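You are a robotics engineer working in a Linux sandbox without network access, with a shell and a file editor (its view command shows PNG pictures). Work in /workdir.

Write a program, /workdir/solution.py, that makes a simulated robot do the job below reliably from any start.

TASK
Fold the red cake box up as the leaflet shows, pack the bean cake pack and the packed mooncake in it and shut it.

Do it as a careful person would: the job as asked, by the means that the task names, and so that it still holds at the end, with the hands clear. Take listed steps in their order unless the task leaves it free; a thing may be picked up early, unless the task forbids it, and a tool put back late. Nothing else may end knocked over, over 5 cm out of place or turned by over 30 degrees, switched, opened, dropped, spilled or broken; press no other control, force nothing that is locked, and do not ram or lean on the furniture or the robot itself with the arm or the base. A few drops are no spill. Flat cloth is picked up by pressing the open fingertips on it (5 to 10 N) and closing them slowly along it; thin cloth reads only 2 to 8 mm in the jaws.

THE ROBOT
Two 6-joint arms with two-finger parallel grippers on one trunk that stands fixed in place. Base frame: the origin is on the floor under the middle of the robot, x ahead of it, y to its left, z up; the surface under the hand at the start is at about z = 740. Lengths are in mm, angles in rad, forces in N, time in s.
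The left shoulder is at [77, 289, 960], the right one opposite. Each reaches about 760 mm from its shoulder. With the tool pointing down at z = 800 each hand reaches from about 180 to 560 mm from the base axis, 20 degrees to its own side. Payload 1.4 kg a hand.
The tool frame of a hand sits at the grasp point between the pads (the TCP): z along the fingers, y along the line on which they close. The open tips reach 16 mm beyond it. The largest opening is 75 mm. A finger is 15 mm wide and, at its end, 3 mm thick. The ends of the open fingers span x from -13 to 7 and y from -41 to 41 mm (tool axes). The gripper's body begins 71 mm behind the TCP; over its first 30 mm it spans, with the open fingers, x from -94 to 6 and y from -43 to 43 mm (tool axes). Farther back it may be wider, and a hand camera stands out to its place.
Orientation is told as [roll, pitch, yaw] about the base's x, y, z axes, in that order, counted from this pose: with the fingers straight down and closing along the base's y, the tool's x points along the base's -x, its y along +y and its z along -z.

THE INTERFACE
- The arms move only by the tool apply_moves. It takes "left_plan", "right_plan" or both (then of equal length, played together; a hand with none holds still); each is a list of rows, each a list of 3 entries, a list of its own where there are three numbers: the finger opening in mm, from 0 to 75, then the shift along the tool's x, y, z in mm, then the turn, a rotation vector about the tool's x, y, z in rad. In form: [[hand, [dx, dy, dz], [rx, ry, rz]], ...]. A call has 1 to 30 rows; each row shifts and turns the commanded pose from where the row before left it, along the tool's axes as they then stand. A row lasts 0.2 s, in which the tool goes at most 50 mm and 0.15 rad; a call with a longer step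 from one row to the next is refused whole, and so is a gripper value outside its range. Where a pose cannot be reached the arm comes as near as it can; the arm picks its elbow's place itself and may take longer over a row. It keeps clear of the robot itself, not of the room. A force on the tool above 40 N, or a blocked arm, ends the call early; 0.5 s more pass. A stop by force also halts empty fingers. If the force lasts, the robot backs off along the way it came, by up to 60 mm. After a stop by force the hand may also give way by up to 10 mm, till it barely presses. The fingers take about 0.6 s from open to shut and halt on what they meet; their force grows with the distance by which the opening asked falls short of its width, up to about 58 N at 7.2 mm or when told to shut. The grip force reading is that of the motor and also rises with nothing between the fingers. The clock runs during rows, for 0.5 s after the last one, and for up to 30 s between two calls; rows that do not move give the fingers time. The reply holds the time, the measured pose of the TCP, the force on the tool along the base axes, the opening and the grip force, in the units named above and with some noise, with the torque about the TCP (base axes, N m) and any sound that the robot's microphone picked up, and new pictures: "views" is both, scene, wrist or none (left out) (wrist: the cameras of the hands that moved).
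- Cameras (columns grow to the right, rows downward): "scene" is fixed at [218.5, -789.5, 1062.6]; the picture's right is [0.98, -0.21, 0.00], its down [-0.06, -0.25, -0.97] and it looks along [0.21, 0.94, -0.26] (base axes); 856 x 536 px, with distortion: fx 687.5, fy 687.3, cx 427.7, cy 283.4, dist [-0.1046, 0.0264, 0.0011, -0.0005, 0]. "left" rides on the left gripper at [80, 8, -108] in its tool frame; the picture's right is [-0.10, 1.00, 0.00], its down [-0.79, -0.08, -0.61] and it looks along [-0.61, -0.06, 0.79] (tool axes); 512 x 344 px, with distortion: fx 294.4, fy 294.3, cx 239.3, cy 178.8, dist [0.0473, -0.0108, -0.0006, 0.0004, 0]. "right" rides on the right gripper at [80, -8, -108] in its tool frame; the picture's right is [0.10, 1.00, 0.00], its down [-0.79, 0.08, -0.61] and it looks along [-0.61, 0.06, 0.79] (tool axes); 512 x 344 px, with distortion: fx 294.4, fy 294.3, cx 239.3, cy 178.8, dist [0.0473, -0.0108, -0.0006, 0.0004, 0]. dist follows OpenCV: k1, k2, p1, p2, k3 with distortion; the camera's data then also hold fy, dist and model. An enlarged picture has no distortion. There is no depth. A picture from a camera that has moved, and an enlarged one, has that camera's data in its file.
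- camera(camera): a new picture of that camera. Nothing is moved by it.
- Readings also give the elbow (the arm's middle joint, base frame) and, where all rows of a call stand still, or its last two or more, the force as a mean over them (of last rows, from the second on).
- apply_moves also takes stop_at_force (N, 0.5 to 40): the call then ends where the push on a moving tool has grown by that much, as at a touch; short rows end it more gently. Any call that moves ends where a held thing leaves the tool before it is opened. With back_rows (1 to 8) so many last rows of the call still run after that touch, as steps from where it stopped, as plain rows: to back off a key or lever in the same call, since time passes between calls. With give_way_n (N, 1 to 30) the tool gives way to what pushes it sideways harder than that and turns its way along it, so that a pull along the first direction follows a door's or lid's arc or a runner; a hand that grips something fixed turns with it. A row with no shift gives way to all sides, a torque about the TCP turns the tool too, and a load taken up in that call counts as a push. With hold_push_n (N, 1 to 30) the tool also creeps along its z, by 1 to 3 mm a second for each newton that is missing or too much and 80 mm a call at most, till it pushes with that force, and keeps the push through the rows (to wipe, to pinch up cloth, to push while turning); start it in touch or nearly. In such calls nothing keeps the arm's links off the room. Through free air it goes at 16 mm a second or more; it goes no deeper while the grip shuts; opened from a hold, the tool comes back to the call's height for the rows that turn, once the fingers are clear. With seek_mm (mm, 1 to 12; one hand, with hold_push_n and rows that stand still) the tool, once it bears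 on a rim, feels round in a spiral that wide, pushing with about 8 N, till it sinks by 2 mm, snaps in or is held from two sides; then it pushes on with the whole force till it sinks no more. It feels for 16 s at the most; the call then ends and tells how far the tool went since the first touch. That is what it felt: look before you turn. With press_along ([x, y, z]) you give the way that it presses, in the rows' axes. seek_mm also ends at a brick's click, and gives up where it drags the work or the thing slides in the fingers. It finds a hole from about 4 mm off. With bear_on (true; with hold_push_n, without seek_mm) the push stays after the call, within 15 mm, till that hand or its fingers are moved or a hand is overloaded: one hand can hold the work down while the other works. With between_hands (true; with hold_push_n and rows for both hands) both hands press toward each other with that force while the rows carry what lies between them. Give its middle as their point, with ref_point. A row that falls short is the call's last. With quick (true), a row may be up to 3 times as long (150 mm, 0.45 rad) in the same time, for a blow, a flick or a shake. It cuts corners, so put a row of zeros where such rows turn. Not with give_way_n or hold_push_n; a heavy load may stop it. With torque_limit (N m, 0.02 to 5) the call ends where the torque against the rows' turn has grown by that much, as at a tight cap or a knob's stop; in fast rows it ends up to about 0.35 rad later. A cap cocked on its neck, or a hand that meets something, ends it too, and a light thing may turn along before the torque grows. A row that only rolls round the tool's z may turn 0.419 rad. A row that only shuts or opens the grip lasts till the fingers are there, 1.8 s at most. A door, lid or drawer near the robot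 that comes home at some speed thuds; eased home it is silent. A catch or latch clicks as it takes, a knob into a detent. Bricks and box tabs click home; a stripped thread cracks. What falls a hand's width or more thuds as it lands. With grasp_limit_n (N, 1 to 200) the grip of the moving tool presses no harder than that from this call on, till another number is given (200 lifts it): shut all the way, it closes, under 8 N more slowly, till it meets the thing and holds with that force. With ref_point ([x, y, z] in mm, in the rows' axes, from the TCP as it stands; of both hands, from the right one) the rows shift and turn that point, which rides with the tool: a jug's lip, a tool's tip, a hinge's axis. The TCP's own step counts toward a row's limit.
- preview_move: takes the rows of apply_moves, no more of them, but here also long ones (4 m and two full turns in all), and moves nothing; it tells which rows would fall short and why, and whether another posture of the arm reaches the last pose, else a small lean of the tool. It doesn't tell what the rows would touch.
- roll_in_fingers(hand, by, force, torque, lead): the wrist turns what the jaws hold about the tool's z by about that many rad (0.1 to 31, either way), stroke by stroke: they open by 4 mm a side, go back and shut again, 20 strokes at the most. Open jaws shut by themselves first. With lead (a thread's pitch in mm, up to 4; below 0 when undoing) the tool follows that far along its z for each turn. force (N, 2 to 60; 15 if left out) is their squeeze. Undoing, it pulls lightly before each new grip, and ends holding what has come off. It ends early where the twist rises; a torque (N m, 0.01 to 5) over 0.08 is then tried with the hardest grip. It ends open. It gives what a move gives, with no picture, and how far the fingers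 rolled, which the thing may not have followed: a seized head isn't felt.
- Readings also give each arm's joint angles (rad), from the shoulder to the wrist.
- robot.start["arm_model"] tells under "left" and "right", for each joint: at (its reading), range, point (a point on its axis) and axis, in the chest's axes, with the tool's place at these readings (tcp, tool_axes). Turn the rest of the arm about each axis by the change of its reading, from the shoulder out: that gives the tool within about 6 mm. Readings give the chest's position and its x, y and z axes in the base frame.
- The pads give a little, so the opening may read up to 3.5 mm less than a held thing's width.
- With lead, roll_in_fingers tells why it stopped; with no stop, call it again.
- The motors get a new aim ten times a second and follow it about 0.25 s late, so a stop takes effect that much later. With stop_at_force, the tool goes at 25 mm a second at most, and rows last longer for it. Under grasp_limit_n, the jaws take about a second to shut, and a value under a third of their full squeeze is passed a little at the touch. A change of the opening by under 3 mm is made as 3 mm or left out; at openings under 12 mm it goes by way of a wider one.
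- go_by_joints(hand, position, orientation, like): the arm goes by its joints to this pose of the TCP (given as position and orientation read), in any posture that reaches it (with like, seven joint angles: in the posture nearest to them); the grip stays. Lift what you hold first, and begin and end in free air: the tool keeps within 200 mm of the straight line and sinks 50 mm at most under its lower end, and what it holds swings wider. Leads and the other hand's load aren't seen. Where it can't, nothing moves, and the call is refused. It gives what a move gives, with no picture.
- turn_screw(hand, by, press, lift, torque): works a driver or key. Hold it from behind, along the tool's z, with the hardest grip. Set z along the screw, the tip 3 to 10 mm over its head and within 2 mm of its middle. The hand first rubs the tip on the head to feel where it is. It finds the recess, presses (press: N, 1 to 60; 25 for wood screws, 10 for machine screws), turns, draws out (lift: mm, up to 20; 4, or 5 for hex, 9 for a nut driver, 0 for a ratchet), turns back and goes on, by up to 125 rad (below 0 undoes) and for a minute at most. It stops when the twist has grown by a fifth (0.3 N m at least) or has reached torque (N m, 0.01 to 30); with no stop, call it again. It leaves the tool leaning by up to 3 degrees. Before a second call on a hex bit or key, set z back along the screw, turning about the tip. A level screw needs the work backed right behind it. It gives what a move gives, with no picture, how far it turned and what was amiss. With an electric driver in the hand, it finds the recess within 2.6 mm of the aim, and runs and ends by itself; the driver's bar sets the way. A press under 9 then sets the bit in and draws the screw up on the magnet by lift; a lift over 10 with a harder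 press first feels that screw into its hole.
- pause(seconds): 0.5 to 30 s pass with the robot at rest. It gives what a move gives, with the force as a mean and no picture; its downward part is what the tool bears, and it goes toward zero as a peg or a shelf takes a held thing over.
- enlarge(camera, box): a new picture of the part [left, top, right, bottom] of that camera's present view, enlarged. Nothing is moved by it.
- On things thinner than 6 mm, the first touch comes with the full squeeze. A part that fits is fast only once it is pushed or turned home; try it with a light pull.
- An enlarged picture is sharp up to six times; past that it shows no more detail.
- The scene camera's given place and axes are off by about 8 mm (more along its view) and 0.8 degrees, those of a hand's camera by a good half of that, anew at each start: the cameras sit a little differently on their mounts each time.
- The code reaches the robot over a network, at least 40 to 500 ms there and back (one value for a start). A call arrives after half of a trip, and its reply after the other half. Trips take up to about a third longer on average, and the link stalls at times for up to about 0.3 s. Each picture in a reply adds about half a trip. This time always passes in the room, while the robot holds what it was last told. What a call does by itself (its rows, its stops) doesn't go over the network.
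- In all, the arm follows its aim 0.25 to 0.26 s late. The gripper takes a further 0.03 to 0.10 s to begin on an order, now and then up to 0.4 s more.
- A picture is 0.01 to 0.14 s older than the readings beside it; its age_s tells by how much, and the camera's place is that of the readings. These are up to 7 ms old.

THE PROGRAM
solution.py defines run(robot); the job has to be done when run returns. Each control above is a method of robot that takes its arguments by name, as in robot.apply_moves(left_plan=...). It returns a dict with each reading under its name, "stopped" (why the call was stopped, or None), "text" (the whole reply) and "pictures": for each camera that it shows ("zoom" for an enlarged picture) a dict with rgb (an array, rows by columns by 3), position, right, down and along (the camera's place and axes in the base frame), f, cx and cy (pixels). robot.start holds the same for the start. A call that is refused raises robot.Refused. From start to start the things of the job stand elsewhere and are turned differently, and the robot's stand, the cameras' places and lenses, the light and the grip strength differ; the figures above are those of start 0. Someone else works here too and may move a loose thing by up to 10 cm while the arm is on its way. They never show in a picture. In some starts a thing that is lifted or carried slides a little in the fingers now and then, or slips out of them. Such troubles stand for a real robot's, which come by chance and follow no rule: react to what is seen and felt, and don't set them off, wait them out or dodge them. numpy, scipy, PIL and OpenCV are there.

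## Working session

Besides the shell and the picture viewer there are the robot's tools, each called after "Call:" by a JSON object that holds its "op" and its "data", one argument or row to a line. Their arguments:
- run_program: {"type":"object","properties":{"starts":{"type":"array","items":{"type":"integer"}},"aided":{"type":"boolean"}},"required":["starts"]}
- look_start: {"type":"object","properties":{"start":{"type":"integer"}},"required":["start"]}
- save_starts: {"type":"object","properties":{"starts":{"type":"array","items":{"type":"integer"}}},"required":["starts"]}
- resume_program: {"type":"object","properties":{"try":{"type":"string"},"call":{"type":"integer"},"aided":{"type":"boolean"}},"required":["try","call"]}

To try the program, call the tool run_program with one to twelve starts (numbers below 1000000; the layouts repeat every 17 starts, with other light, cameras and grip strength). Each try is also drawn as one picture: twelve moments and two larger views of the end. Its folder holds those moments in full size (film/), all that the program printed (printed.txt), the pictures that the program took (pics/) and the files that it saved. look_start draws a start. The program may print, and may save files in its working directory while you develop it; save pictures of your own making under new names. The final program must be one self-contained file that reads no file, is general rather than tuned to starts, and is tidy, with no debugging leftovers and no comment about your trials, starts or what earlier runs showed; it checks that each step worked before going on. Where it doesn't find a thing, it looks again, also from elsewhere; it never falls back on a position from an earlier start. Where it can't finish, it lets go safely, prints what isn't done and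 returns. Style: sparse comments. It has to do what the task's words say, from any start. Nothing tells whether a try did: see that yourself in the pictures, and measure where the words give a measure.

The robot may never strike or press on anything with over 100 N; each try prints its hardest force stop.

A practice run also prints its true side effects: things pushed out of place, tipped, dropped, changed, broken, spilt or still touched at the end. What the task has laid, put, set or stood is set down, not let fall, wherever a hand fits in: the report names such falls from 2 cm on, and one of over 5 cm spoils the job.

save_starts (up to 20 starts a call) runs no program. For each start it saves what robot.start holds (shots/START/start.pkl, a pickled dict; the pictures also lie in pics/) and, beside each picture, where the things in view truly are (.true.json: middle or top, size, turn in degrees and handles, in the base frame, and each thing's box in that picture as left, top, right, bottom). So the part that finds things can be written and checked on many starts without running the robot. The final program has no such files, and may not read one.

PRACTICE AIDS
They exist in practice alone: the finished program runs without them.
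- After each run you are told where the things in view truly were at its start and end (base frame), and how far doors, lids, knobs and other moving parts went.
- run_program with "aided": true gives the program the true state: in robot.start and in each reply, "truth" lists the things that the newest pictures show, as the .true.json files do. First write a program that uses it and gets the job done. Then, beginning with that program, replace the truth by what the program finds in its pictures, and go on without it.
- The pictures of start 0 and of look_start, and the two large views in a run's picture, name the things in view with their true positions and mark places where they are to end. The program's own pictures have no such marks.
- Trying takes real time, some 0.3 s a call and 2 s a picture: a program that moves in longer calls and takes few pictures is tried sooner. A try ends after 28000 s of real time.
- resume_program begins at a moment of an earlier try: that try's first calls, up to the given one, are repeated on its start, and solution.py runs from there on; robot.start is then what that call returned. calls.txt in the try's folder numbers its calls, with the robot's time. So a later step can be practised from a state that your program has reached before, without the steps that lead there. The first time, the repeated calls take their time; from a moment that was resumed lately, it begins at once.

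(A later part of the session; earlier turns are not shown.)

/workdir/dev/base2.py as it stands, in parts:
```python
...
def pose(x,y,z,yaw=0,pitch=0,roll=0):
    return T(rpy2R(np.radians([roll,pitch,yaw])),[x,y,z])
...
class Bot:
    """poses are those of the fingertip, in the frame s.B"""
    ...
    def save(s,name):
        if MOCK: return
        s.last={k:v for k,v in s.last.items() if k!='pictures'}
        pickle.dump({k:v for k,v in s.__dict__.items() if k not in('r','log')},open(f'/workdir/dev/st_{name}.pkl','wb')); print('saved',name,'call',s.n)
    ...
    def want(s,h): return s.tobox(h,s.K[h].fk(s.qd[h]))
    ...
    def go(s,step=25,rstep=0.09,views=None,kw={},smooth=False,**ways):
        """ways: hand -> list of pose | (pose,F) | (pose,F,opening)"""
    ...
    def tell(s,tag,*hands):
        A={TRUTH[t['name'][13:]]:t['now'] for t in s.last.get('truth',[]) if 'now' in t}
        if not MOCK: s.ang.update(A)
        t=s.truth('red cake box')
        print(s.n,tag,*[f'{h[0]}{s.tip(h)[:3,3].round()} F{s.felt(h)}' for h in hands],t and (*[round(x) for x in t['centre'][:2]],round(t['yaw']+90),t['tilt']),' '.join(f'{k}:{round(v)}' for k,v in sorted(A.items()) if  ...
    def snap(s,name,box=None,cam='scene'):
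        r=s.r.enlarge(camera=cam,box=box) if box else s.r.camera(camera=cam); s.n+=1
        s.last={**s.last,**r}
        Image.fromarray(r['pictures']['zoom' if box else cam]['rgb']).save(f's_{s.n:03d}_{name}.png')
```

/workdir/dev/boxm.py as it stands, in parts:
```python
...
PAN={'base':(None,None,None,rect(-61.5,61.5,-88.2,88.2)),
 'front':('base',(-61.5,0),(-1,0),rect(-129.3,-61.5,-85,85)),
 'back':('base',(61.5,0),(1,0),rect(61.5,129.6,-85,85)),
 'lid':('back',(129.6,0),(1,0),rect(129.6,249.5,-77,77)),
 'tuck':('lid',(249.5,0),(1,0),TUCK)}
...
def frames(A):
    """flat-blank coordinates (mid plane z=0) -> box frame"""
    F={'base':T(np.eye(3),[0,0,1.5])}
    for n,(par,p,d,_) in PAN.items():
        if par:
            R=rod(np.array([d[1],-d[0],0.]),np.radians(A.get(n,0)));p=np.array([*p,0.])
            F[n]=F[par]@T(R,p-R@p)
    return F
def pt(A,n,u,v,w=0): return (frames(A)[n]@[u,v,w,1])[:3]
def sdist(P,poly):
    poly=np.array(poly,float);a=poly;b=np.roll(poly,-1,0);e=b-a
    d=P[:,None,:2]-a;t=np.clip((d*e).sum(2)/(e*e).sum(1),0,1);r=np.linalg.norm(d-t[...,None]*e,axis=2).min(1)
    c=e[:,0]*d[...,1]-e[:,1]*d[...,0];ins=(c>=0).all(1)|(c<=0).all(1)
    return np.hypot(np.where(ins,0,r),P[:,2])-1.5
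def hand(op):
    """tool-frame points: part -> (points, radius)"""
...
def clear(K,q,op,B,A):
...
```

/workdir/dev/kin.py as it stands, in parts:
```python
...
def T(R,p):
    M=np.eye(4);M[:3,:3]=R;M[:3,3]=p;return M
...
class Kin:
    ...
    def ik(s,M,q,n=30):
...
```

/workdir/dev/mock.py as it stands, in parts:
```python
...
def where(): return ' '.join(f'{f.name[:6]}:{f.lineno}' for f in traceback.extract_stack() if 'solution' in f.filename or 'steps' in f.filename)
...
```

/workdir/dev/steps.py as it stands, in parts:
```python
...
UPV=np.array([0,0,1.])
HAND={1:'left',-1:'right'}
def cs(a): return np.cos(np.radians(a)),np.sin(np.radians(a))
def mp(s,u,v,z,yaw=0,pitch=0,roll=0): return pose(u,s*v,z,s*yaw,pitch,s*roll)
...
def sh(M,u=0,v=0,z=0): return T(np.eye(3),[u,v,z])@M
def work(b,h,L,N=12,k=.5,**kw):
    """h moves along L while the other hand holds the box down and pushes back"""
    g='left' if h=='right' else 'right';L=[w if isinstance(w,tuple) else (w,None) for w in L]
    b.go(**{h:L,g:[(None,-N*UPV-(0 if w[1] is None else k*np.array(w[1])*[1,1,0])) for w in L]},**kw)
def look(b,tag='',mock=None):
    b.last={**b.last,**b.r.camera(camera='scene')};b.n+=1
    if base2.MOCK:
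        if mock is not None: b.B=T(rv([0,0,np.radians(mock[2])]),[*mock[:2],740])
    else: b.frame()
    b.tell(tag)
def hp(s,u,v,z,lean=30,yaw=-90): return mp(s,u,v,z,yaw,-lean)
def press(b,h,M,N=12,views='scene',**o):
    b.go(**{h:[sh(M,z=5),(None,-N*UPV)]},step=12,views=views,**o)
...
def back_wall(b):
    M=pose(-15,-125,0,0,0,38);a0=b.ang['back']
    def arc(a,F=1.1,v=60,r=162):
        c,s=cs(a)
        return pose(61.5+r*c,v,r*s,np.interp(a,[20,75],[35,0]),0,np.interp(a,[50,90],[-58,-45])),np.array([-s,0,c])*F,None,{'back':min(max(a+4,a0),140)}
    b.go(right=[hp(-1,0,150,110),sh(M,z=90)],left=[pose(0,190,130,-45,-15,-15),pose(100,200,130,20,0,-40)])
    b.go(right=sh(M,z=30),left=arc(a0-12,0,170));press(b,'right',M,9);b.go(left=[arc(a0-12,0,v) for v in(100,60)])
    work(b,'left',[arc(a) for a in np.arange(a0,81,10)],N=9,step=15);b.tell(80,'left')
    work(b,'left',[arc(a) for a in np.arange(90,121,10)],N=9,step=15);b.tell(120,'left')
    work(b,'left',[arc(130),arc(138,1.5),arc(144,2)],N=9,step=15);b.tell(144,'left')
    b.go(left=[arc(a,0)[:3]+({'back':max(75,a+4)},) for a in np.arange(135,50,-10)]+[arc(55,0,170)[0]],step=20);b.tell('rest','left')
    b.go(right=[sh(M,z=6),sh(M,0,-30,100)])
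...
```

View /workdir/runs/048_start1/s_046_x.png

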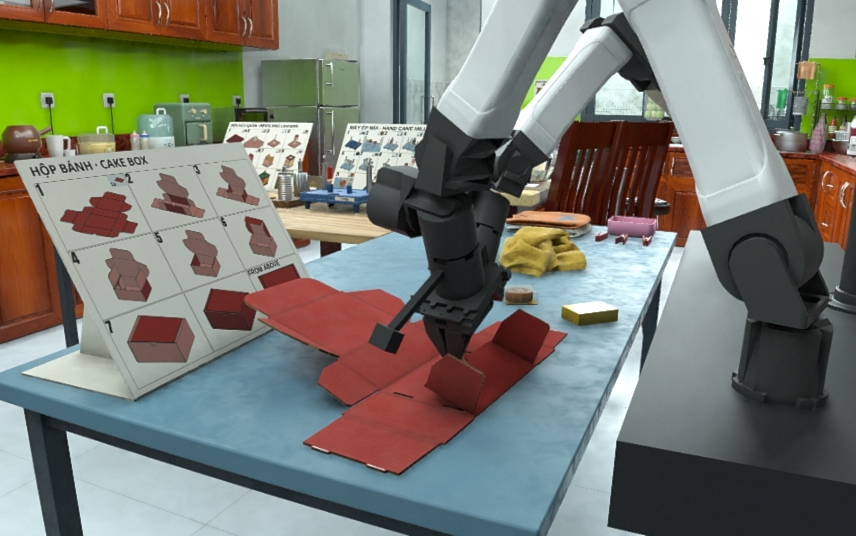

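```bash
cd /workdir
cat >> dev/steps.py <<'E'
def back_wall(b,top=156):
    M=pose(-15,-125,0,0,0,38);a0=b.ang['back']
    def arc(a,F=1.1,v=60,r=162,G=0):
        c,s=cs(a);t=np.interp(r,[55,162],[1,0])
        return pose(61.5+r*c+4*t*s,v-10*t,r*s+t*(1.5-4*c),np.interp(a,[20,75],[35,0])-25*t,0,np.interp(a,[50,90],[-58,-45])+12*t),np.array([-s,0,c])*F-np.array([c,0,s])*G,None,{'back':min(max(a+4-4*t,a0),140+30*t)}
    b.go(right=[hp(-1,0,150,110),sh(M,z=90)],left=[pose(100,200,130,20,0,-40)])
    b.go(right=sh(M,z=30),left=arc(a0-12,0,170));press(b,'right',M,9);b.go(left=[arc(a0-12,0,v) for v in(100,60)])
    work(b,'left',[arc(a) for a in np.arange(a0,81,10)],N=9,step=15);b.tell(80,'left')
    work(b,'left',[arc(a) for a in np.arange(90,131,10)],N=9,step=15);b.tell(130,'left')
    work(b,'left',[arc(132,200/r,r=r,G=120/r) for r in(140,120,100)],N=9,step=10);b.tell('r100','left')
    work(b,'left',[arc(135,200/r,r=r,G=120/r) for r in(80,65,55)],N=9,step=8);b.tell('r55','left')
    for F in (6,9,12,14,16,18):
        a=b.ang['back'] if not base2.MOCK else 132+F*1.4
        if a>top-2: break
        work(b,'left',[arc(min(a+6,top+2),F,r=55)],N=9,step=4,k=0);b.tell(F,'left')
    b.snap('back');a=b.ang['back']
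    b.go(left=[arc(x,0,r=r)[:3]+({'back':max(88,x)},) for x,r in zip(np.linspace(a,80,8),np.linspace(55,150,8))]+[arc(70,0,170)[0]],step=20);b.tell('rest','left')
E
cat > solution.py <<'E'
import sys; sys.path.insert(0,'/workdir/dev')
from steps import *
def run(robot):
    b=Bot(robot,'b4')
    back_wall(b);look(b,'back');b.save('c5')
E
python3 dev/mock.py 1 b4
```

```text
!! run:5 back_w:133 | l fing-lwing -1, l fing-lid -1, l body-lwing 0
!! run:5 back_w:134 work:12 | l fing-lid -1, l fing-lwing -1, l body-lwing -1
!! run:5 back_w:135 work:12 | l fing-lid -1, l fing-lwing -1, l fing-tuck 0
!! run:5 back_w:143 | l fing-lid -1, l fing-lwing -1, l lean 4
calls 13 time 30
```

Call:
{"op": "resume_program", "data": {
  "try": "041_start1",
  "call": 28,
  "aided": true
}}

```text
start 1: the program ran to its end; ended at 110 s after 17 calls; force stops 0; side effects: gift right side is still touched; picture: runs/049_start1/film.png
truly, at the start (base frame, mm): red cake box middle [379.0, 122.0, 741.0], turned -80.0 degrees; bean cake pack middle [292.0, -196.0, 750.0], turned 46.0 degrees; red cake box inside top [383.0, 123.0, 743.0], turned -80.0 degrees; packed mooncake middle [425.0, -250.0, 751.0], turned -151.0 degrees; red cake box left outer wall middle [359.0, 243.0, 741.0], turned to 0.0 degrees (shut 90.0, open 0.0); red cake box front wall middle [286.0, 106.0, 741.0], turned to 0.0 degrees (shut 90.0, open 0.0); red cake box left front ear middle [268.0, 217.0, 741.0], turned to -0.0 degrees (shut 90.0, open 0.0); red cake box left wall top middle [353.0, 280.0, 741.0], turned to 0.0 degrees (shut 90.0, open 0.0); red cake box back wall middle [474.0, 138.0, 741.0], turned to -0.0 degrees (shut 90.0, open 0.0); red cake box left back ear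 middle [453.0, 249.0, 741.0], turned to 0.0 degrees (shut 90.0, open 0.0); red cake box left inner wall middle [347.0, 316.0, 741.0], turned to 0.0 degrees (shut 90.0, open 0.0); red cake box right outer wall middle [400.0, 1.0, 741.0], turned to 0.0 degrees (shut 90.0, open 0.0); red cake box right front ear middle [305.0, -5.0, 741.0], turned to -0.0 degrees (shut 90.0, open 0.0); red cake box right back ear middle [491.0, 27.0, 741.0], turned to 0.0 degrees (shut 90.0, open 0.0); red cake box right wall top middle [406.0, -36.0, 741.0], turned to 0.0 degrees (shut 90.0, open 0.0); red cake box left lid wing middle [550.0, 255.0, 741.0], turned to 0.0 degrees (shut 90.0, open 0.0)
truly, at the end (base frame, mm): red cake box middle [380.0, 114.0, 741.0], turned -92.0 degrees; bean cake pack middle [292.0, -196.0, 750.0], turned 46.0 degrees; red cake box inside top [384.0, 114.0, 743.0], turned -92.0 degrees; packed mooncake middle [425.0, -250.0, 751.0], turned -151.0 degrees; red cake box right outer wall middle [376.0, -8.0, 741.0], turned to -0.0 degrees (shut 90.0, open 0.0); red cake box right wall top middle [375.0, -45.0, 742.0], turned to 1.3 degrees (shut 90.0, open 0.0); red cake box right inner wall middle [374.0, -82.0, 742.0], turned to -0.0 degrees (shut 90.0, open 0.0); red cake box right front ear middle [286.0, 5.0, 755.0], turned to 1.3 degrees (shut 90.0, open 0.0); red cake box right back ear middle [449.0, 1.0, 774.0], turned to -18.4 degrees (shut 90.0, open 0.0); red cake box left lid wing middle [444.0, 212.0, 871.0], turned to 27.1 degrees (shut 90.0, open 0.0); red cake box right lid wing middle [449.0, 10.0, 869.0], turned to 0.1 degrees (shut 90.0, open 0.0); red cake box left back ear middle [455.0, 223.0, 774.0], turned to -18.4 degrees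 (shut 90.0, open 0.0); red cake box back wall middle [443.0, 113.0, 776.0], turned to 87.3 degrees (shut 90.0, open 0.0); red cake box front wall middle [288.0, 117.0, 755.0], turned to 23.9 degrees (shut 90.0, open 0.0); red cake box lid middle [452.0, 112.0, 869.0], turned to -4.3 degrees (shut 90.0, open 0.0); red cake box left inner wall middle [386.0, 311.0, 742.0], turned to -0.1 degrees (shut 90.0, open 0.0)
truly, parts that move: red cake box left outer wall turns from 90 (shut) to 0 (open) degrees: 0 at the start, 0 to 0.2 on the way, 0 at the end; red cake box front wall turns from 90 (shut) to 0 (open) degrees: 0 at the start, 0 to 23.9 on the way, 23.9 at the end; red cake box left front ear turns from 90 (shut) to 0 (open) degrees: -0 at the start, -0 to -0 on the way, 0 at the end; red cake box left wall top turns from 90 (shut) to 0 (open) degrees: 0 at the start, 0 to 0.1 on the way, 0 at the end; red cake box back wall turns from 90 (shut) to 0 (open) degrees: -0 at the start, -0 to 150.7 on the way, 87.3 at the end; red cake box left back ear turns from 90 (shut) to 0 (open) degrees: 0 at the start, -34.4 to 1.4 on the way, -18.4 at the end; red cake box left inner wall turns from 90 (shut) to 0 (open) degrees: 0 at the start, -0.1 to 0 on the way, -0.1 at the end; red cake box right outer wall turns from 90 (shut) to 0 (open) degrees: 0 at the start, 0 to 4.1 on the way, -0 at the end
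33 80 l[111.  65. 150.] F[-2.2 -0.9  0.6] (381, 114, -2, 3) back:74 front:24 lwing:27 rout:2
34 130 l[-44.  61. 122.] F[-0.3  0.6 -0.3] (381, 114, -2, 0) front:24 lwing:27
35 r100 l[-2. 55. 73.] F[-1.5  0.7 -1.3] (381, 114, -2, 0) back:135 lwing:27
36 r55 l[18. 47. 49.] F[-0.6  1.  -5.2] (381, 114, -2, 0) back:138 lbe:-3 lid:-3 lwing:27 rbe:-4
37 6 l[14. 47. 47.] F[-3.4 -0.2 -8.3] (381, 114, -2, 0) back:140 lbe:-7 lid:-3 lwing:27 rbe:-8
38 9 l[12. 47. 45.] F[ -4.8  -0.  -10.6] (381, 114, -2, 0) back:143 lbe:-13 lid:-3 lwing:27 rbe:-13
39 12 l[10. 47. 42.] F[ -5.9   0.4 -12.2] (381, 114, -2, 0) back:145 lbe:-18 lid:-3 lwing:27 rbe:-18
40 14 l[ 9. 47. 40.] F[ -6.5   0.2 -14.6] (381, 114, -2, 0) back:147 lbe:-23 lid:-3 lwing:27 rbe:-23
41 16 l[ 7. 48. 38.] F[ -7.    0.4 -16.2] (381, 114, -2, 0) back:149 lbe:-28 lid:-3 lwing:27 rbe:-28
42 18 l[ 6. 48. 36.] F[ -7.4   0.3 -18.5] (381, 114, -2, 0) back:150 lbe:-34 lid:-3 lwing:27 rbe:-34
44 rest l[116. 171. 152.] F[0.3 0.  0.4] (380, 114, -2, 0) back:87 front:24 lbe:-18 lid:-4 lwing:27 rbe:-18
45 back (380, 114, -2, 0) back:87 front:24 lbe:-18 lid:-4 lwing:27 rbe:-18
saved c5 call 45
```

```bash
cd /workdir; cat >> dev/steps.py <<'E'
def front_wall(b,v=50,top=156):
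    a0=b.ang['front']
    def arc(a,F=2.5):
        c,s=cs(a);k=np.interp(a,[70,100],[20,0]);r=np.interp(a,[70,100],[68,52]);F*=a>a0+5
        return pose(-61.5-r*c-5*s,v,max(r*s-k,6)+1.5-4*min(c,0),-90,-25),np.array([s,0,c])*F,0,{'front':max(a,a0)}
    P=arc(a0)[0]
    b.go(left=[pose(0,210,130,-45,-15,-15),sh(P,-15,0,70),sh(P,-15),sh(P,-10)])
    work(b,'left',[arc(a) for a in np.arange(a0,91,10)],N=9,step=8);b.tell(90,'left')
    work(b,'left',[arc(a,3.5) for a in np.arange(100,141,10)],N=9,step=8);b.tell(140,'left')
    for F in (6,9,12,14,16,18):
        a=b.ang['front'] if not base2.MOCK else 132+F*1.4
        if a>top-2: break
        work(b,'left',[arc(min(a+6,top+2),F)],N=9,step=4,k=0);b.tell(F,'left')
    work(b,'left',[arc(a,0)[:3]+({'front':max(a,90)},) for a in(140,125,110,95,80)]+[pose(-95,v,100,-90,-25)],N=9,step=12);b.tell('rest','left')
def ear(b,s,f,emax=160):
    """s: +1 left, -1 right; f: +1 back, -1 front"""
    h=HAND[s];n=h[0]+('be' if f>0 else 'fe');w='back' if f>0 else 'front';a=b.ang.get(w,88)-3;e0=b.ang.get(n,-25)
    def arc(e,d=5,F=0,r=45,dz=0,E=None):
        p=pt({w:a,n:e},n,f*(61.5+16),s*(85+r),-d);nn=frames({w:a,n:e})[n][:3,2]
        t=np.interp(e,[60,130],[0,1]);o=(s*(60+15*t),25-5*t,-s*(30+2*t)) if f>0 else (-90*s,-35,0)
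        return pose(*(p+dz*UPV),*o),nn*F,0,{n:max(e,e0) if E is None else E}
    b.go(**{h:[arc(e0,20,r=90,dz=60),arc(e0,20,r=90),arc(e0,18)]},views='scene')
    b.go(**{h:[arc(e,F=1.2) for e in np.linspace(e0,90,9)]},step=10);b.tell(n+' 90',h)
    b.go(**{h:[arc(e,F=1.5) for e in range(105,emax,15)]+[arc(emax,F=2.5)]},step=10);b.tell(n,h)
    b.go(**{h:[arc(e,E=max(e,85)) for e in range(130,69,-15)]+[arc(70,25,E=85)[0],arc(70,40,dz=70)[0]]},step=15);b.tell('rest',h)
E
cat > solution.py <<'E'
import sys; sys.path.insert(0,'/workdir/dev')
from steps import *
def run(robot):
    b=Bot(robot,'c5')
    front_wall(b);look(b,'front');b.save('c6')
    b.ang.update(lfe=-25,rfe=-25) if base2.MOCK else 0
    ear(b,1,-1);look(b,'fe')
    b.go(left=[pose(-40,210,110,-45,-15,-15),pose(40,220,90,20,0,-30)])
    ear(b,1,1);look(b,'be');b.snap('ears');b.save('c7')
E
python3 dev/mock.py 1 c5
```

```text
!! run:5 front_:151 work:12 | l fing-front -1
!! run:5 front_:152 work:12 | l fing-front 1
!! run:5 front_:156 work:12 | r fing-rfe -1
!! run:7 ear:165 | l fing-lfe -1
!! run:7 ear:166 | l fing-lfe -1
!! run:7 ear:167 | l fing-lfe -1, l fing-front -1
!! run:7 ear:168 | l fing-lfe -1, l j5-lwing 6
!! run:9 ear:165 | l cam-lwing 0, l fing-lbe -1
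!! run:9 ear:166 | l fing-lbe -1
!! run:9 ear:167 | l fing-lfe -1, l body-lfe 0, l body-lwing 0
!! run:9 ear:168 | l fing-lfe -1, l body-lfe 3
calls 17 time 49
```

```bash
cd /workdir; cat > dev/orient.py <<'E'
"""search hand orientations along a fingertip path for the best clearance"""
import sys,pickle; sys.path.insert(0,'/workdir/dev')
from base2 import *
from functools import lru_cache
ST=pickle.load(open('/workdir/shots/1/start.pkl','rb'));KK={h:Kin(ST,h) for h in H}
@lru_cache(None)
def HP(op):
    o={}
    for k,(p,r) in hand(op).items():
        if k=='fing': p=p[::3]
        if k=='body': p=p[(np.abs(p[:,1])>40)|(p[:,0]<-90)|(p[:,0]>0)][::2]
        o[k]=(p,r)
    return o
def score(M,op,A,touch,F=None,detail=False):
    F=F or frames(A);M=M@TTi;o={}
    for k,(p,r) in HP(op).items():
        p=p@M[:3,:3].T+M[:3,3]
        if k!='tip': o[k,'table']=p[:,2].min()-r+(8 if k=='fing' else 0)
        for n,f in F.items():
            if k=='tip' and n in touch: continue
            d=sdist((p-f[:3,3])@f[:3,:3],PAN[n][3]).min()-r
            o[k,n]=d*2+6 if k=='fing' and n in touch else d+6 if k in('fing','tip') else d
    k=min(o,key=o.get)
    return (o[k],k) if detail else o[k]
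def reach(h,M,B):
    K=KK[h];lo=K.rng[:,0]+.12;hi=K.rng[:,1]-.12;lo[2]+=.4
    W=B@M@TTi;q=K.q0.copy();q,e=K.ik(W,q,25)
    cam=(W@[80,0,-108,1])[:3]
    return e<1 and (q>lo).all() and (q<hi).all() and (cam[0]>205 or cam[2]>880)
def search(h,path,yaws,pitches,rolls,B=T(np.eye(3),[385,120,740]),cap=20,w=.04):
    """path: list of (tip, opening, angles, touched panels)"""
    G=[(y,p,r) for y in yaws for p in pitches for r in rolls];Rs=Rot.from_matrix([pose(0,0,0,*g)[:3,:3] for g in G]);Q=Rs.as_quat()
    D=np.degrees(2*np.arccos(np.clip(np.abs(Q@Q.T),0,1)));S=[]
    for p,op,A,touch in path:
        F=frames(A);s=np.array([score(pose(*p,*g),op,A,touch,F) for g in G])
        for i in np.where(s>min(4,s.max()-6))[0]:
            if not reach(h,pose(*p,*G[i]),B): s[i]=-30
        S.append(np.minimum(s,cap))
    C=(cap-S[0])**2/cap;back=[]
    for s in S[1:]:
        X=C[:,None]+w*D+(D>32)*1e3;back.append(X.argmin(0));C=X.min(0)+(cap-s)**2/cap
    i=C.argmin();I=[i]
    for k in back[::-1]: i=k[i];I.insert(0,i)
    for (p,op,A,touch),i,s in zip(path,I,S): print(np.round(p),G[i],round(s[i]),score(pose(*p,*G[i]),op,A,touch,detail=True)[1],'best',round(s.max()))
E
cat > /tmp/e1.py <<'E'
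import sys; sys.path.insert(0,'/workdir/dev')
from orient import *
s=-1;f=int(sys.argv[1]);n='r'+('be' if f>0 else 'fe');P=[]
for e in (-25,0,25,50,75,100,120,140,160):
    A=dict(front=87,back=86,lid=-4,lwing=27,lbe=-18,lfe=-25,rfe=-25,rbe=85);A[n]=e
    P.append((pt(A,n,f*(61.5+18),s*(85+45),-6),0,A,[n]))
search('right',P,range(-120,121,15),range(-60,46,15),range(-60,61,15))
E
time (python3 /tmp/e1.py 1 > /tmp/o1 & python3 /tmp/e1.py -1 > /tmp/o2; wait); cat /tmp/o1 /tmp/o2
```

```text
[  87. -123.   18.] (-30, 0, 60) 20 ('body', 'table') best 20
[  69. -130.   19.] (-30, 0, 60) 19 ('tip', 'rout') best 20
[  49. -128.   20.] (-30, 0, 60) 20 ('tip', 'rout') best 20
[  32. -119.   22.] (-45, 15, 45) 20 ('tip', 'rout') best 20
[  21. -102.   22.] (-45, 15, 45) 20 ('tip', 'rout') best 20
[ 18. -83.  23.] (-45, 15, 45) 20 ('tip', 'rout') best 20
[ 21. -68.  22.] (-45, 15, 45) 20 ('tip', 'base') best 20
[ 29. -54.  22.] (-60, 15, 45) 14 ('body', 'rfe') best 20
[ 42. -45.  21.] (-60, 15, 45) 18 ('body', 'rwing') best 20
[ -87. -123.   18.] (120, -30, -45) 20 ('fing', 'rfe') best 20
[ -68. -130.   19.] (120, -30, -30) 18 ('tip', 'rout') best 20
[ -49. -128.   20.] (120, -30, -30) 18 ('tip', 'rout') best 20
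[ -32. -119.   21.] (120, -30, -30) 19 ('tip', 'rout') best 20
[ -21. -102.   22.] (120, -45, -15) 19 ('fing', 'rfe') best 20
[-17. -83.  22.] (120, -45, -15) 19 ('fing', 'rfe') best 20
[-21. -68.  22.] (105, -45, 0) 19 ('fing', 'rfe') best 20
[-29. -54.  21.] (105, -45, 0) 19 ('tip', 'base') best 20
[-41. -45.  21.] (105, -45, 0) 19 ('tip', 'base') best 20
real	1m20.776s
user	2m39.218s
sys	0m0.212s
```

```bash
cd /workdir; cat >> dev/steps.py <<'E'
def tab(x,X,Y): return [np.interp(x,X,y) for y in np.array(Y,float).T]
def ear(b,s,f,emax=160):
    """s: +1 left, -1 right; f: +1 back, -1 front"""
    h=HAND[s];n=h[0]+('be' if f>0 else 'fe');w='back' if f>0 else 'front';a=b.ang.get(w,88)-3;e0=b.ang.get(n,-25)
    def arc(e,d=5,F=0,r=45,dz=0,E=None):
        p=pt({w:a,n:e},n,f*(61.5+18),s*(85+r),-d);nn=frames({w:a,n:e})[n][:3,2]
        o=tab(e,[20,50,120,150],[(30,0,-58),(45,15,-45),(45,15,-45),(60,15,-45)] if f>0 else [(-115,-30,30),(-115,-30,30),(-105,-45,5),(-105,-45,0)])
        return mp(s,p[0],s*p[1],p[2]+dz,*o),nn*F,0,{n:max(e,e0) if E is None else E}
    b.go(**{h:[arc(e0,10,r=100,dz=70),arc(e0,18,r=90),arc(e0,18)]},views='scene')
    b.go(**{h:[arc(e,F=1.2) for e in np.linspace(e0,90,9)]},step=10);b.tell(n+' 90',h)
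    b.go(**{h:[arc(e,F=1.5) for e in range(105,emax,15)]+[arc(emax,F=2.5)]},step=10);b.tell(n,h)
    b.go(**{h:[arc(e,E=max(e,85)) for e in range(130,69,-15)]+[arc(70,25,E=85)[0],arc(70,50,dz=60)[0]]},step=15);b.tell('rest',h)
E
cat > solution.py <<'E'
import sys; sys.path.insert(0,'/workdir/dev')
from steps import *
def run(robot):
    b=Bot(robot,'c5')
    front_wall(b);look(b,'front');b.save('c6')
    b.ang.update(lfe=-25,rfe=-25) if base2.MOCK else 0
    M=pose(-15,125,0,0,0,-38)
    b.go(right=[sh(b.want('right'),z=6),sh(b.want('right'),0,-50,80)],left=[pose(-60,160,120,-45,-15,-20),sh(M,z=50)]);press(b,'left',M,9)
    ear(b,-1,1);look(b,'be')
    b.go(right=[pose(0,-190,110,0,0,30),pose(-30,-190,110,60,-15,0)])
    ear(b,-1,-1);look(b,'fe');b.snap('ears');b.save('c7')
E
python3 dev/mock.py 1 c5
```

```text
!! run:5 front_:151 work:12 | l fing-front -1
!! run:5 front_:152 work:12 | l fing-front 1
!! run:5 front_:156 work:12 | r fing-rfe -1
!! run:9 ear:177 | r fing-rbe -1
!! run:9 ear:178 | r fing-rbe 0
!! run:11 ear:178 | r fing-rfe 0
!! run:11 ear:179 | r fing-rfe -1
!! run:11 ear:180 | r fing-rfe -1
calls 19 time 58
```

Call:
{"op": "resume_program", "data": {
  "try": "049_start1",
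  "call": 45,
  "aided": true
}}

```text
start 1: the program crashed; ended at 167 s after 20 calls; force stops 1, the hardest at 60 N; side effects: none; picture: runs/050_start1/film.png
truly, at the start (base frame, mm): red cake box middle [379.0, 122.0, 741.0], turned -80.0 degrees; bean cake pack middle [292.0, -196.0, 750.0], turned 46.0 degrees; red cake box inside top [383.0, 123.0, 743.0], turned -80.0 degrees; packed mooncake middle [425.0, -250.0, 751.0], turned -151.0 degrees; red cake box left outer wall middle [359.0, 243.0, 741.0], turned to 0.0 degrees (shut 90.0, open 0.0); red cake box front wall middle [286.0, 106.0, 741.0], turned to 0.0 degrees (shut 90.0, open 0.0); red cake box left front ear middle [268.0, 217.0, 741.0], turned to -0.0 degrees (shut 90.0, open 0.0); red cake box left wall top middle [353.0, 280.0, 741.0], turned to 0.0 degrees (shut 90.0, open 0.0); red cake box back wall middle [474.0, 138.0, 741.0], turned to -0.0 degrees (shut 90.0, open 0.0); red cake box left back ear middle [453.0, 249.0, 741.0], turned to 0.0 degrees (shut 90.0, open 0.0); red cake box left inner wall middle [347.0, 316.0, 741.0], turned to 0.0 degrees (shut 90.0, open 0.0); red cake box right outer wall middle [400.0, 1.0, 741.0], turned to 0.0 degrees (shut 90.0, open 0.0); red cake box right front ear middle [305.0, -5.0, 741.0], turned to -0.0 degrees (shut 90.0, open 0.0); red cake box right back ear middle [491.0, 27.0, 741.0], turned to 0.0 degrees (shut 90.0, open 0.0); red cake box right wall top middle [406.0, -36.0, 741.0], turned to 0.0 degrees (shut 90.0, open 0.0); red cake box left lid wing middle [550.0, 255.0, 741.0], turned to 0.0 degrees (shut 90.0, open 0.0)
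truly, at the end (base frame, mm): red cake box middle [424.0, 106.0, 742.0], turned -105.0 degrees; bean cake pack middle [292.0, -196.0, 750.0], turned 46.0 degrees; red cake box inside top [427.0, 105.0, 743.0], turned -105.0 degrees; packed mooncake middle [425.0, -250.0, 751.0], turned -151.0 degrees; red cake box left outer wall middle [455.0, 224.0, 742.0], turned to -0.0 degrees (shut 90.0, open 0.0); red cake box left wall top middle [464.0, 261.0, 742.0], turned to 0.5 degrees (shut 90.0, open 0.0); red cake box left inner wall middle [474.0, 296.0, 742.0], turned to 0.4 degrees (shut 90.0, open 0.0); red cake box left front ear middle [371.0, 236.0, 765.0], turned to 0.0 degrees (shut 90.0, open 0.0); red cake box right inner wall middle [373.0, -84.0, 742.0], turned to -0.0 degrees (shut 90.0, open 0.0); red cake box right front ear middle [314.0, 18.0, 766.0], turned to 1.0 degrees (shut 90.0, open 0.0); red cake box right wall top middle [383.0, -49.0, 742.0], turned to 1.1 degrees (shut 90.0, open 0.0); red cake box left back ear middle [528.0, 194.0, 770.0], turned to -15.1 degrees (shut 90.0, open 0.0); red cake box right outer wall middle [392.0, -13.0, 741.0], turned to 0.0 degrees (shut 90.0, open 0.0); red cake box front wall middle [342.0, 127.0, 766.0], turned to 47.1 degrees (shut 90.0, open 0.0); red cake box left lid wing middle [542.0, 178.0, 866.0], turned to 27.1 degrees (shut 90.0, open 0.0); red cake box back wall middle [493.0, 88.0, 774.0], turned to 71.7 degrees (shut 90.0, open 0.0)
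truly, parts that move: red cake box left outer wall turns from 90 (shut) to 0 (open) degrees: 0 at the start, 0 to 1.9 on the way, -0 at the end; red cake box front wall turns from 90 (shut) to 0 (open) degrees: 0 at the start, 0 to 100.7 on the way, 47.1 at the end; red cake box left front ear turns from 90 (shut) to 0 (open) degrees: -0 at the start, -0 to -0 on the way, 0 at the end; red cake box left wall top turns from 90 (shut) to 0 (open) degrees: 0 at the start, 0 to 0.5 on the way, 0.5 at the end; red cake box back wall turns from 90 (shut) to 0 (open) degrees: -0 at the start, -0 to 150.7 on the way, 71.7 at the end; red cake box left back ear turns from 90 (shut) to 0 (open) degrees: 0 at the start, -34.4 to 1.4 on the way, -15.1 at the end; red cake box left inner wall turns from 90 (shut) to 0 (open) degrees: 0 at the start, -0.1 to 0.4 on the way, 0.4 at the end; red cake box right outer wall turns from 90 (shut) to 0 (open) degrees: 0 at the start, -0.8 to 4.1 on the way, 0 at the end
47 90 l[-77.  55.  49.] F[ 2.6 -0.4  2.6] (392, 113, -6, 1) back:86 front:66 lwing:27 rbe:-18
48 140 l[-33.  55.  34.] F[ 3.  -0.2  0.5] (399, 111, -9, 0) back:86 front:101 lbe:-18 rbe:-18
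49 6 l[-24.  51.  57.] F[ 1.8 -0.3  0.9] (411, 109, -14, 2) back:86 front:90 lwing:27 rbe:-18 rout:2
50 9 l[12. 42. 78.] F[0.7 0.2 0.3] (419, 106, -17, 0) back:85 front:52 lid:-4 lwing:27 rbe:-18
51 12 l[-2. 27. 87.] F[ 1.8 -0.9 -2.5] (419, 106, -17, 0) back:85 front:51 lid:-4 lwing:27 rbe:-18
52 14 l[ 8. 25. 95.] F[0.3 0.3 0.9] (419, 106, -17, 0) back:85 front:51 lid:-4 lwing:27 rbe:-18
53 16 l[ 21.  23. 104.] F[-1.3  1.3  3.5] (419, 106, -17, 0) back:85 front:51 lid:-4 lwing:27 rbe:-18
54 18 l[ 35.  20. 116.] F[-1.   1.2  3. ] (419, 106, -17, 0) back:85 front:51 lid:-4 lwing:27 rbe:-18
55 rest l[-97.  49. 101.] F[-0.2  1.3  3.8] (419, 106, -17, 0) back:85 front:47 lid:-4 lwing:27 rbe:-18
56 front (419, 106, -17, 0) back:85 front:47 lid:-4 lwing:27 rbe:-18
saved c6 call 56
60 rbe 90 r[ 20. -92.  24.] F[ 1.3  5.7 -3.9] (416, 106, -18, 2) back:79 lbe:-18 rbe:83
61 rbe r[ 48. -52.  17.] F[ 3.8  5.5 -3.8] (424, 106, -15, 0) back:72 front:47 lbe:-15 rbe:144
62 rest r[  41. -147.   84.] F[-1.4 -3.2  1.8] (424, 106, -15, 0) front:47 lbe:-15 rbe:73
63 be (424, 106, -15, 0) front:47 lbe:-15 rbe:73
Traceback (most recent call last):
  File "solution.py", line 11, in run
    ear(b,-1,-1);look(b,'fe');b.snap('ears');b.save('c7')
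    ~~~^^^^^^^^^
  File "/workdir/dev/steps.py", line 177, in ear
    b.go(**{h:[arc(e0,10,r=100,dz=70),arc(e0,18,r=90),arc(e0,18)]},views='scene')
    ~~~~^^^^^^^^^^^^^^^^^^^^^^^^^^^^^^^^^^^^^^^^^^^^^^^^^^^^^^^^^^^^^^^^^^^^^^^^^
  File "/workdir/dev/base2.py", line 90, in go
    return s.run(paths,views,**kw)
           ~~~~~^^^^^^^^^^^^^^^^^^
  File "/workdir/dev/base2.py", line 65, in run
    if bad: raise Short(bad)
            ^^^^^^^^^^^^^^^^
base2.Short: ['stopped in row 17 (right hand): the force on the tool passed its limit at 60 N (the readings are from after the stop); the commanded pose is now the measured one']
```

```bash
cd /workdir; python3 - <<'E'
import re
s=open('dev/steps.py').read()
# keep only the last definition of each function
parts=re.split(r'(?m)^(?=def )',s);head=parts[0];D={}
for p in parts[1:]: D[p[4:p.index('(')]]=p
D['front_wall']='''def front_wall(b,v=45,top=152):
    M=hp(-1,18,55,0,33);a0=b.ang['front']
    def arc(a,F=2.5):
        c,s=cs(a);k=np.interp(a,[70,100],[20,0]);r=np.interp(a,[70,100],[68,52]);F*=a>a0+5
        return pose(-61.5-r*c-5*s,v,max(r*s-k,6)+1.5-4*min(c,0),-90,-25),np.array([s,0,c])*F,0,{'front':max(a,a0)}
    P=arc(a0)[0]
    b.go(left=[pose(0,190,120,-45,-15,-15),sh(P,-15,0,70)],right=sh(M,z=70));press(b,'right',M,14,left=[sh(P,-15),sh(P,-10)])
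    work(b,'left',[arc(a) for a in np.arange(a0,91,10)],N=14,step=8);b.tell(90,'left')
    work(b,'left',[arc(a,3.5) for a in np.arange(100,141,10)],step=8);b.tell(140,'left')
    for F in (6,9,12,14,16,18):
        a=b.ang['front'] if not base2.MOCK else 132+F*1.4
        if a>top-2: break
        work(b,'left',[arc(min(a+6,top+2),F)],N=10,step=4,k=0);b.tell(F,'left')
    work(b,'left',[arc(a,0)[:3]+({'front':max(a,90)},) for a in(140,125,110,95,80)]+[pose(-95,v,100,-90,-25)],step=12);b.tell('rest','left')
    b.go(right=[sh(M,z=6),sh(M,z=100)])
'''
D['back_wall']=D['back_wall'].replace("left=[pose(100,200,130,20,0,-40)]","left=[pose(0,190,130,-45,-15,-15),pose(100,200,130,20,0,-40)]").replace('top=156','top=152').replace('r=55','r=50').replace('(80,65,55)','(80,65,50)').replace('[55,162]','[50,162]').replace('linspace(55,','linspace(50,')
open('dev/steps.py','w').write(head+''.join(D.values()))
E
cat > solution.py <<'E'
import sys; sys.path.insert(0,'/workdir/dev')
from steps import *
def run(robot):
    b=Bot(robot,'b4')
    front_wall(b);look(b,'front');b.save('c5')
    b.ang.update(lfe=-25,rfe=-25) if base2.MOCK else 0
    back_wall(b);look(b,'back');b.save('c6')
    b.ang.update(lbe=-18,rbe=-18) if base2.MOCK else 0
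    M=hp(1,-12,35,0,35)
    b.go(right=[sh(b.want('right'),z=6),sh(b.want('right'),0,-50,80)],left=[pose(0,220,150,-20,-15,-30),sh(M,0,50,120),sh(M,z=50)]);press(b,'left',M,12)
    ear(b,-1,1);look(b,'be')
    b.go(right=[pose(0,-190,110,0,0,30),pose(-30,-190,110,60,-15,0)])
    ear(b,-1,-1);look(b,'fe');b.snap('ears');b.save('c7')
E
python3 dev/mock.py 1 b4
```

```text
!! run:5 front_:78 work:12 | l fing-front -1
!! run:5 front_:79 work:12 | l fing-front 0
!! run:7 back_w:92 | l fing-lwing -1, l fing-lid -1, l body-lwing 0
!! run:7 back_w:93 work:12 | l fing-lid -1, l fing-lwing -1, l body-lwing -1
!! run:7 back_w:94 work:12 | l fing-lid -1, l fing-lwing -1, l fing-tuck 0
!! run:7 back_w:102 | l fing-lid -1, l fing-lwing -1, l lean 4
!! run:10 press:21 | l j5-lid 3, l j5-lwing -7, l j5-tuck 5
!! run:11 ear:110 | r fing-rbe -1
!! run:11 ear:111 | r fing-rbe 0
!! run:13 ear:111 | r fing-rfe 0
!! run:13 ear:112 | r fing-rfe -1
!! run:13 ear:113 | r fing-rfe -1
calls 32 time 93
```

```bash
cd /workdir; cat >> dev/orient.py <<'E'
def full(h,M,op,A,B=T(np.eye(3),[385,120,740]),skip=()):
    K=KK[h];q,e=K.ik(B@M@TTi,K.q0.copy(),40)
    o={k:v for k,v in clear(K,q,op,B,A).items() if k[0]!='tip' and k not in skip};k=min(o,key=o.get)
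    return round(o[k]),k,round(e),np.round(q,2)
E
cat > /tmp/e1.py <<'E'
import sys; sys.path.insert(0,'/workdir/dev')
from orient import *
A=dict(front=88,back=88,lid=-4,lwing=27,lbe=-18,lfe=-25,rfe=85,rbe=85)
np.set_printoptions(precision=2)
for p in [(-5,35,3),(-15,35,3)]:
  for o in [(-90,-35,0),(-90,-30,10),(-90,-30,20),(-75,-30,0),(-60,-30,0),(-60,-25,-10),(-45,-30,0),(-45,-25,-15),(-30,-25,-15),(0,-20,-25)]:
    print(p,o,full('left',pose(*p,*o),0,A,skip=[('fing','base'),('fing','table')]))
E
python3 /tmp/e1.py
```

```text
(-5, 35, 3) (-90, -35, 0) (-15, ('j5', 'lwing'), 0, array([ 0.23,  0.55,  2.15,  0.28,  0.98, -1.29]))
(-5, 35, 3) (-90, -30, 10) (0, ('body', 'front'), 0, array([ 0.31,  0.45,  2.33,  0.  ,  1.14, -1.14]))
(-5, 35, 3) (-90, -30, 20) (-1, ('body', 'front'), 0, array([ 0.36,  0.41,  2.51, -0.32,  1.25, -1.03]))
(-5, 35, 3) (-75, -30, 0) (6, ('body', 'front'), 0, array([ 0.29,  0.49,  2.24,  0.12,  1.13, -0.95]))
(-5, 35, 3) (-60, -30, 0) (5, ('body', 'front'), 0, array([ 0.32,  0.45,  2.32, -0.04,  1.23, -0.65]))
(-5, 35, 3) (-60, -25, -10) (-17, ('j5', 'tuck'), 0, array([ 0.29,  0.56,  2.09,  0.29,  1.15, -0.75]))
(-5, 35, 3) (-45, -30, 0) (0, ('cam', 'lfe'), 0, array([ 0.36,  0.43,  2.38, -0.15,  1.36, -0.37]))
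(-5, 35, 3) (-45, -25, -15) (-15, ('j5', 'lid'), 0, array([ 0.26,  0.55,  2.13,  0.21,  1.13, -0.53]))
(-5, 35, 3) (-30, -25, -15) (-1, ('body', 'lid'), 0, array([ 0.27,  0.5 ,  2.24,  0.04,  1.21, -0.25]))
(-5, 35, 3) (0, -20, -25) (-1, ('body', 'lwing'), 0, array([ 0.22,  0.49,  2.32, -0.11,  1.22,  0.22]))
(-15, 35, 3) (-90, -35, 0) (-7, ('j5', 'lwing'), 0, array([ 0.24,  0.52,  2.2 ,  0.26,  0.98, -1.28]))
(-15, 35, 3) (-90, -30, 10) (0, ('body', 'front'), 0, array([ 0.32,  0.43,  2.38, -0.02,  1.15, -1.12]))
(-15, 35, 3) (-90, -30, 20) (-1, ('fing', 'front'), 0, array([ 0.37,  0.39,  2.55, -0.34,  1.25, -1.02]))
(-15, 35, 3) (-75, -30, 0) (4, ('body', 'front'), 0, array([ 0.3 ,  0.47,  2.28,  0.1 ,  1.14, -0.94]))
(-15, 35, 3) (-60, -30, 0) (4, ('cam', 'lfe'), 0, array([ 0.33,  0.43,  2.36, -0.06,  1.24, -0.64]))
(-15, 35, 3) (-60, -25, -10) (-7, ('j5', 'tuck'), 0, array([ 0.3 ,  0.53,  2.14,  0.26,  1.15, -0.75]))
(-15, 35, 3) (-45, -30, 0) (0, ('fing', 'front'), 0, array([ 0.37,  0.41,  2.42, -0.17,  1.37, -0.36]))
(-15, 35, 3) (-45, -25, -15) (-6, ('j5', 'lid'), 0, array([ 0.27,  0.53,  2.18,  0.19,  1.13, -0.52]))
(-15, 35, 3) (-30, -25, -15) (3, ('body', 'lid'), 0, array([ 0.28,  0.48,  2.28,  0.02,  1.21, -0.24]))
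(-15, 35, 3) (0, -20, -25) (-1, ('body', 'lwing'), 0, array([ 0.23,  0.47,  2.37, -0.13,  1.22,  0.23]))
```

```bash
cd /workdir; cat >> dev/steps.py <<'E'
def hold(b,s,v=30,N=8):
    h=HAND[s];M=hp(s,-61.5,v,36,30)
    b.go(**{h:[(sh(M,0,s*30,70),None,50),sh(M,0,s*18,34),M]},step=15)
    b.go(**{h:[(None,None,0)]*4});b.go(**{h:[(sh(M,z=-1),-N*UPV)]},views='scene');b.ang['front']=90;b.tell('held',h);print(b.last[h+'_opening'],b.last[h+'_finger_force'])
def nudge(b,s):
    h=HAND[s]
    def at(a,v=112,r=135): c,sn=cs(a);return mp(s,61.5+r*c+6,v,r*sn,20,0,-50)
    b.go(**{h:[mp(s,40,190,110,20,0,-45),at(62,175),at(62)]});b.go(**{h:[(at(80),None,None,{'back':84}),(at(97),[-.5,0,0],None,{'back':100})]},step=8);b.tell('nudge',h)
    b.go(**{h:[(at(72),None,None,{'back':88}),at(72,175)]},step=12)
E
cat > solution.py <<'E'
import sys; sys.path.insert(0,'/workdir/dev')
from steps import *
def run(robot):
    b=Bot(robot,'b4')
    front_wall(b);look(b,'front');b.save('c5')
    b.ang.update(lfe=-25,rfe=-25) if base2.MOCK else 0
    back_wall(b);look(b,'back');b.save('c6')
    b.ang.update(lbe=-18,rbe=-18) if base2.MOCK else 0
    b.go(right=[sh(b.want('right'),z=6),sh(b.want('right'),0,-50,80)],left=[pose(20,220,150,-20,-15,-30),hp(1,-61,130,130,30)])
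    hold(b,1);look(b,'held')
    ear(b,-1,1);look(b,'be')
    b.go(right=[pose(0,-190,110,0,0,30),pose(-30,-190,110,60,-15,0)])
    ear(b,-1,-1);look(b,'fe');b.snap('ears');b.save('c7')
    b.go(right=[pose(-30,-190,110,60,-15,0),pose(0,-190,110,0,0,30)])
    nudge(b,-1);look(b,'nudged');b.save('c8')
E
python3 dev/mock.py 1 b4
```

```text
!! run:5 front_:78 work:12 | l fing-front -1
!! run:5 front_:79 work:12 | l fing-front 0
!! run:7 back_w:92 | l fing-lwing -1, l fing-lid -1, l body-lwing 0
!! run:7 back_w:93 work:12 | l fing-lid -1, l fing-lwing -1, l body-lwing -1
!! run:7 back_w:94 work:12 | l fing-lid -1, l fing-lwing -1, l fing-tuck 0
!! run:7 back_w:102 | l fing-lid -1, l fing-lwing -1, l lean 4
!! run:10 hold:139 | l fing-front -1
!! run:11 ear:110 | r fing-rbe -1
!! run:11 ear:111 | r fing-rbe 0
!! run:13 ear:111 | r fing-rfe 0
!! run:13 ear:112 | r fing-rfe -1
!! run:13 ear:113 | r fing-rfe -1
!! run:15 nudge:143 | r fing-rwing -1
!! run:15 nudge:144 | r fing-rwing -1
calls 38 time 108
```

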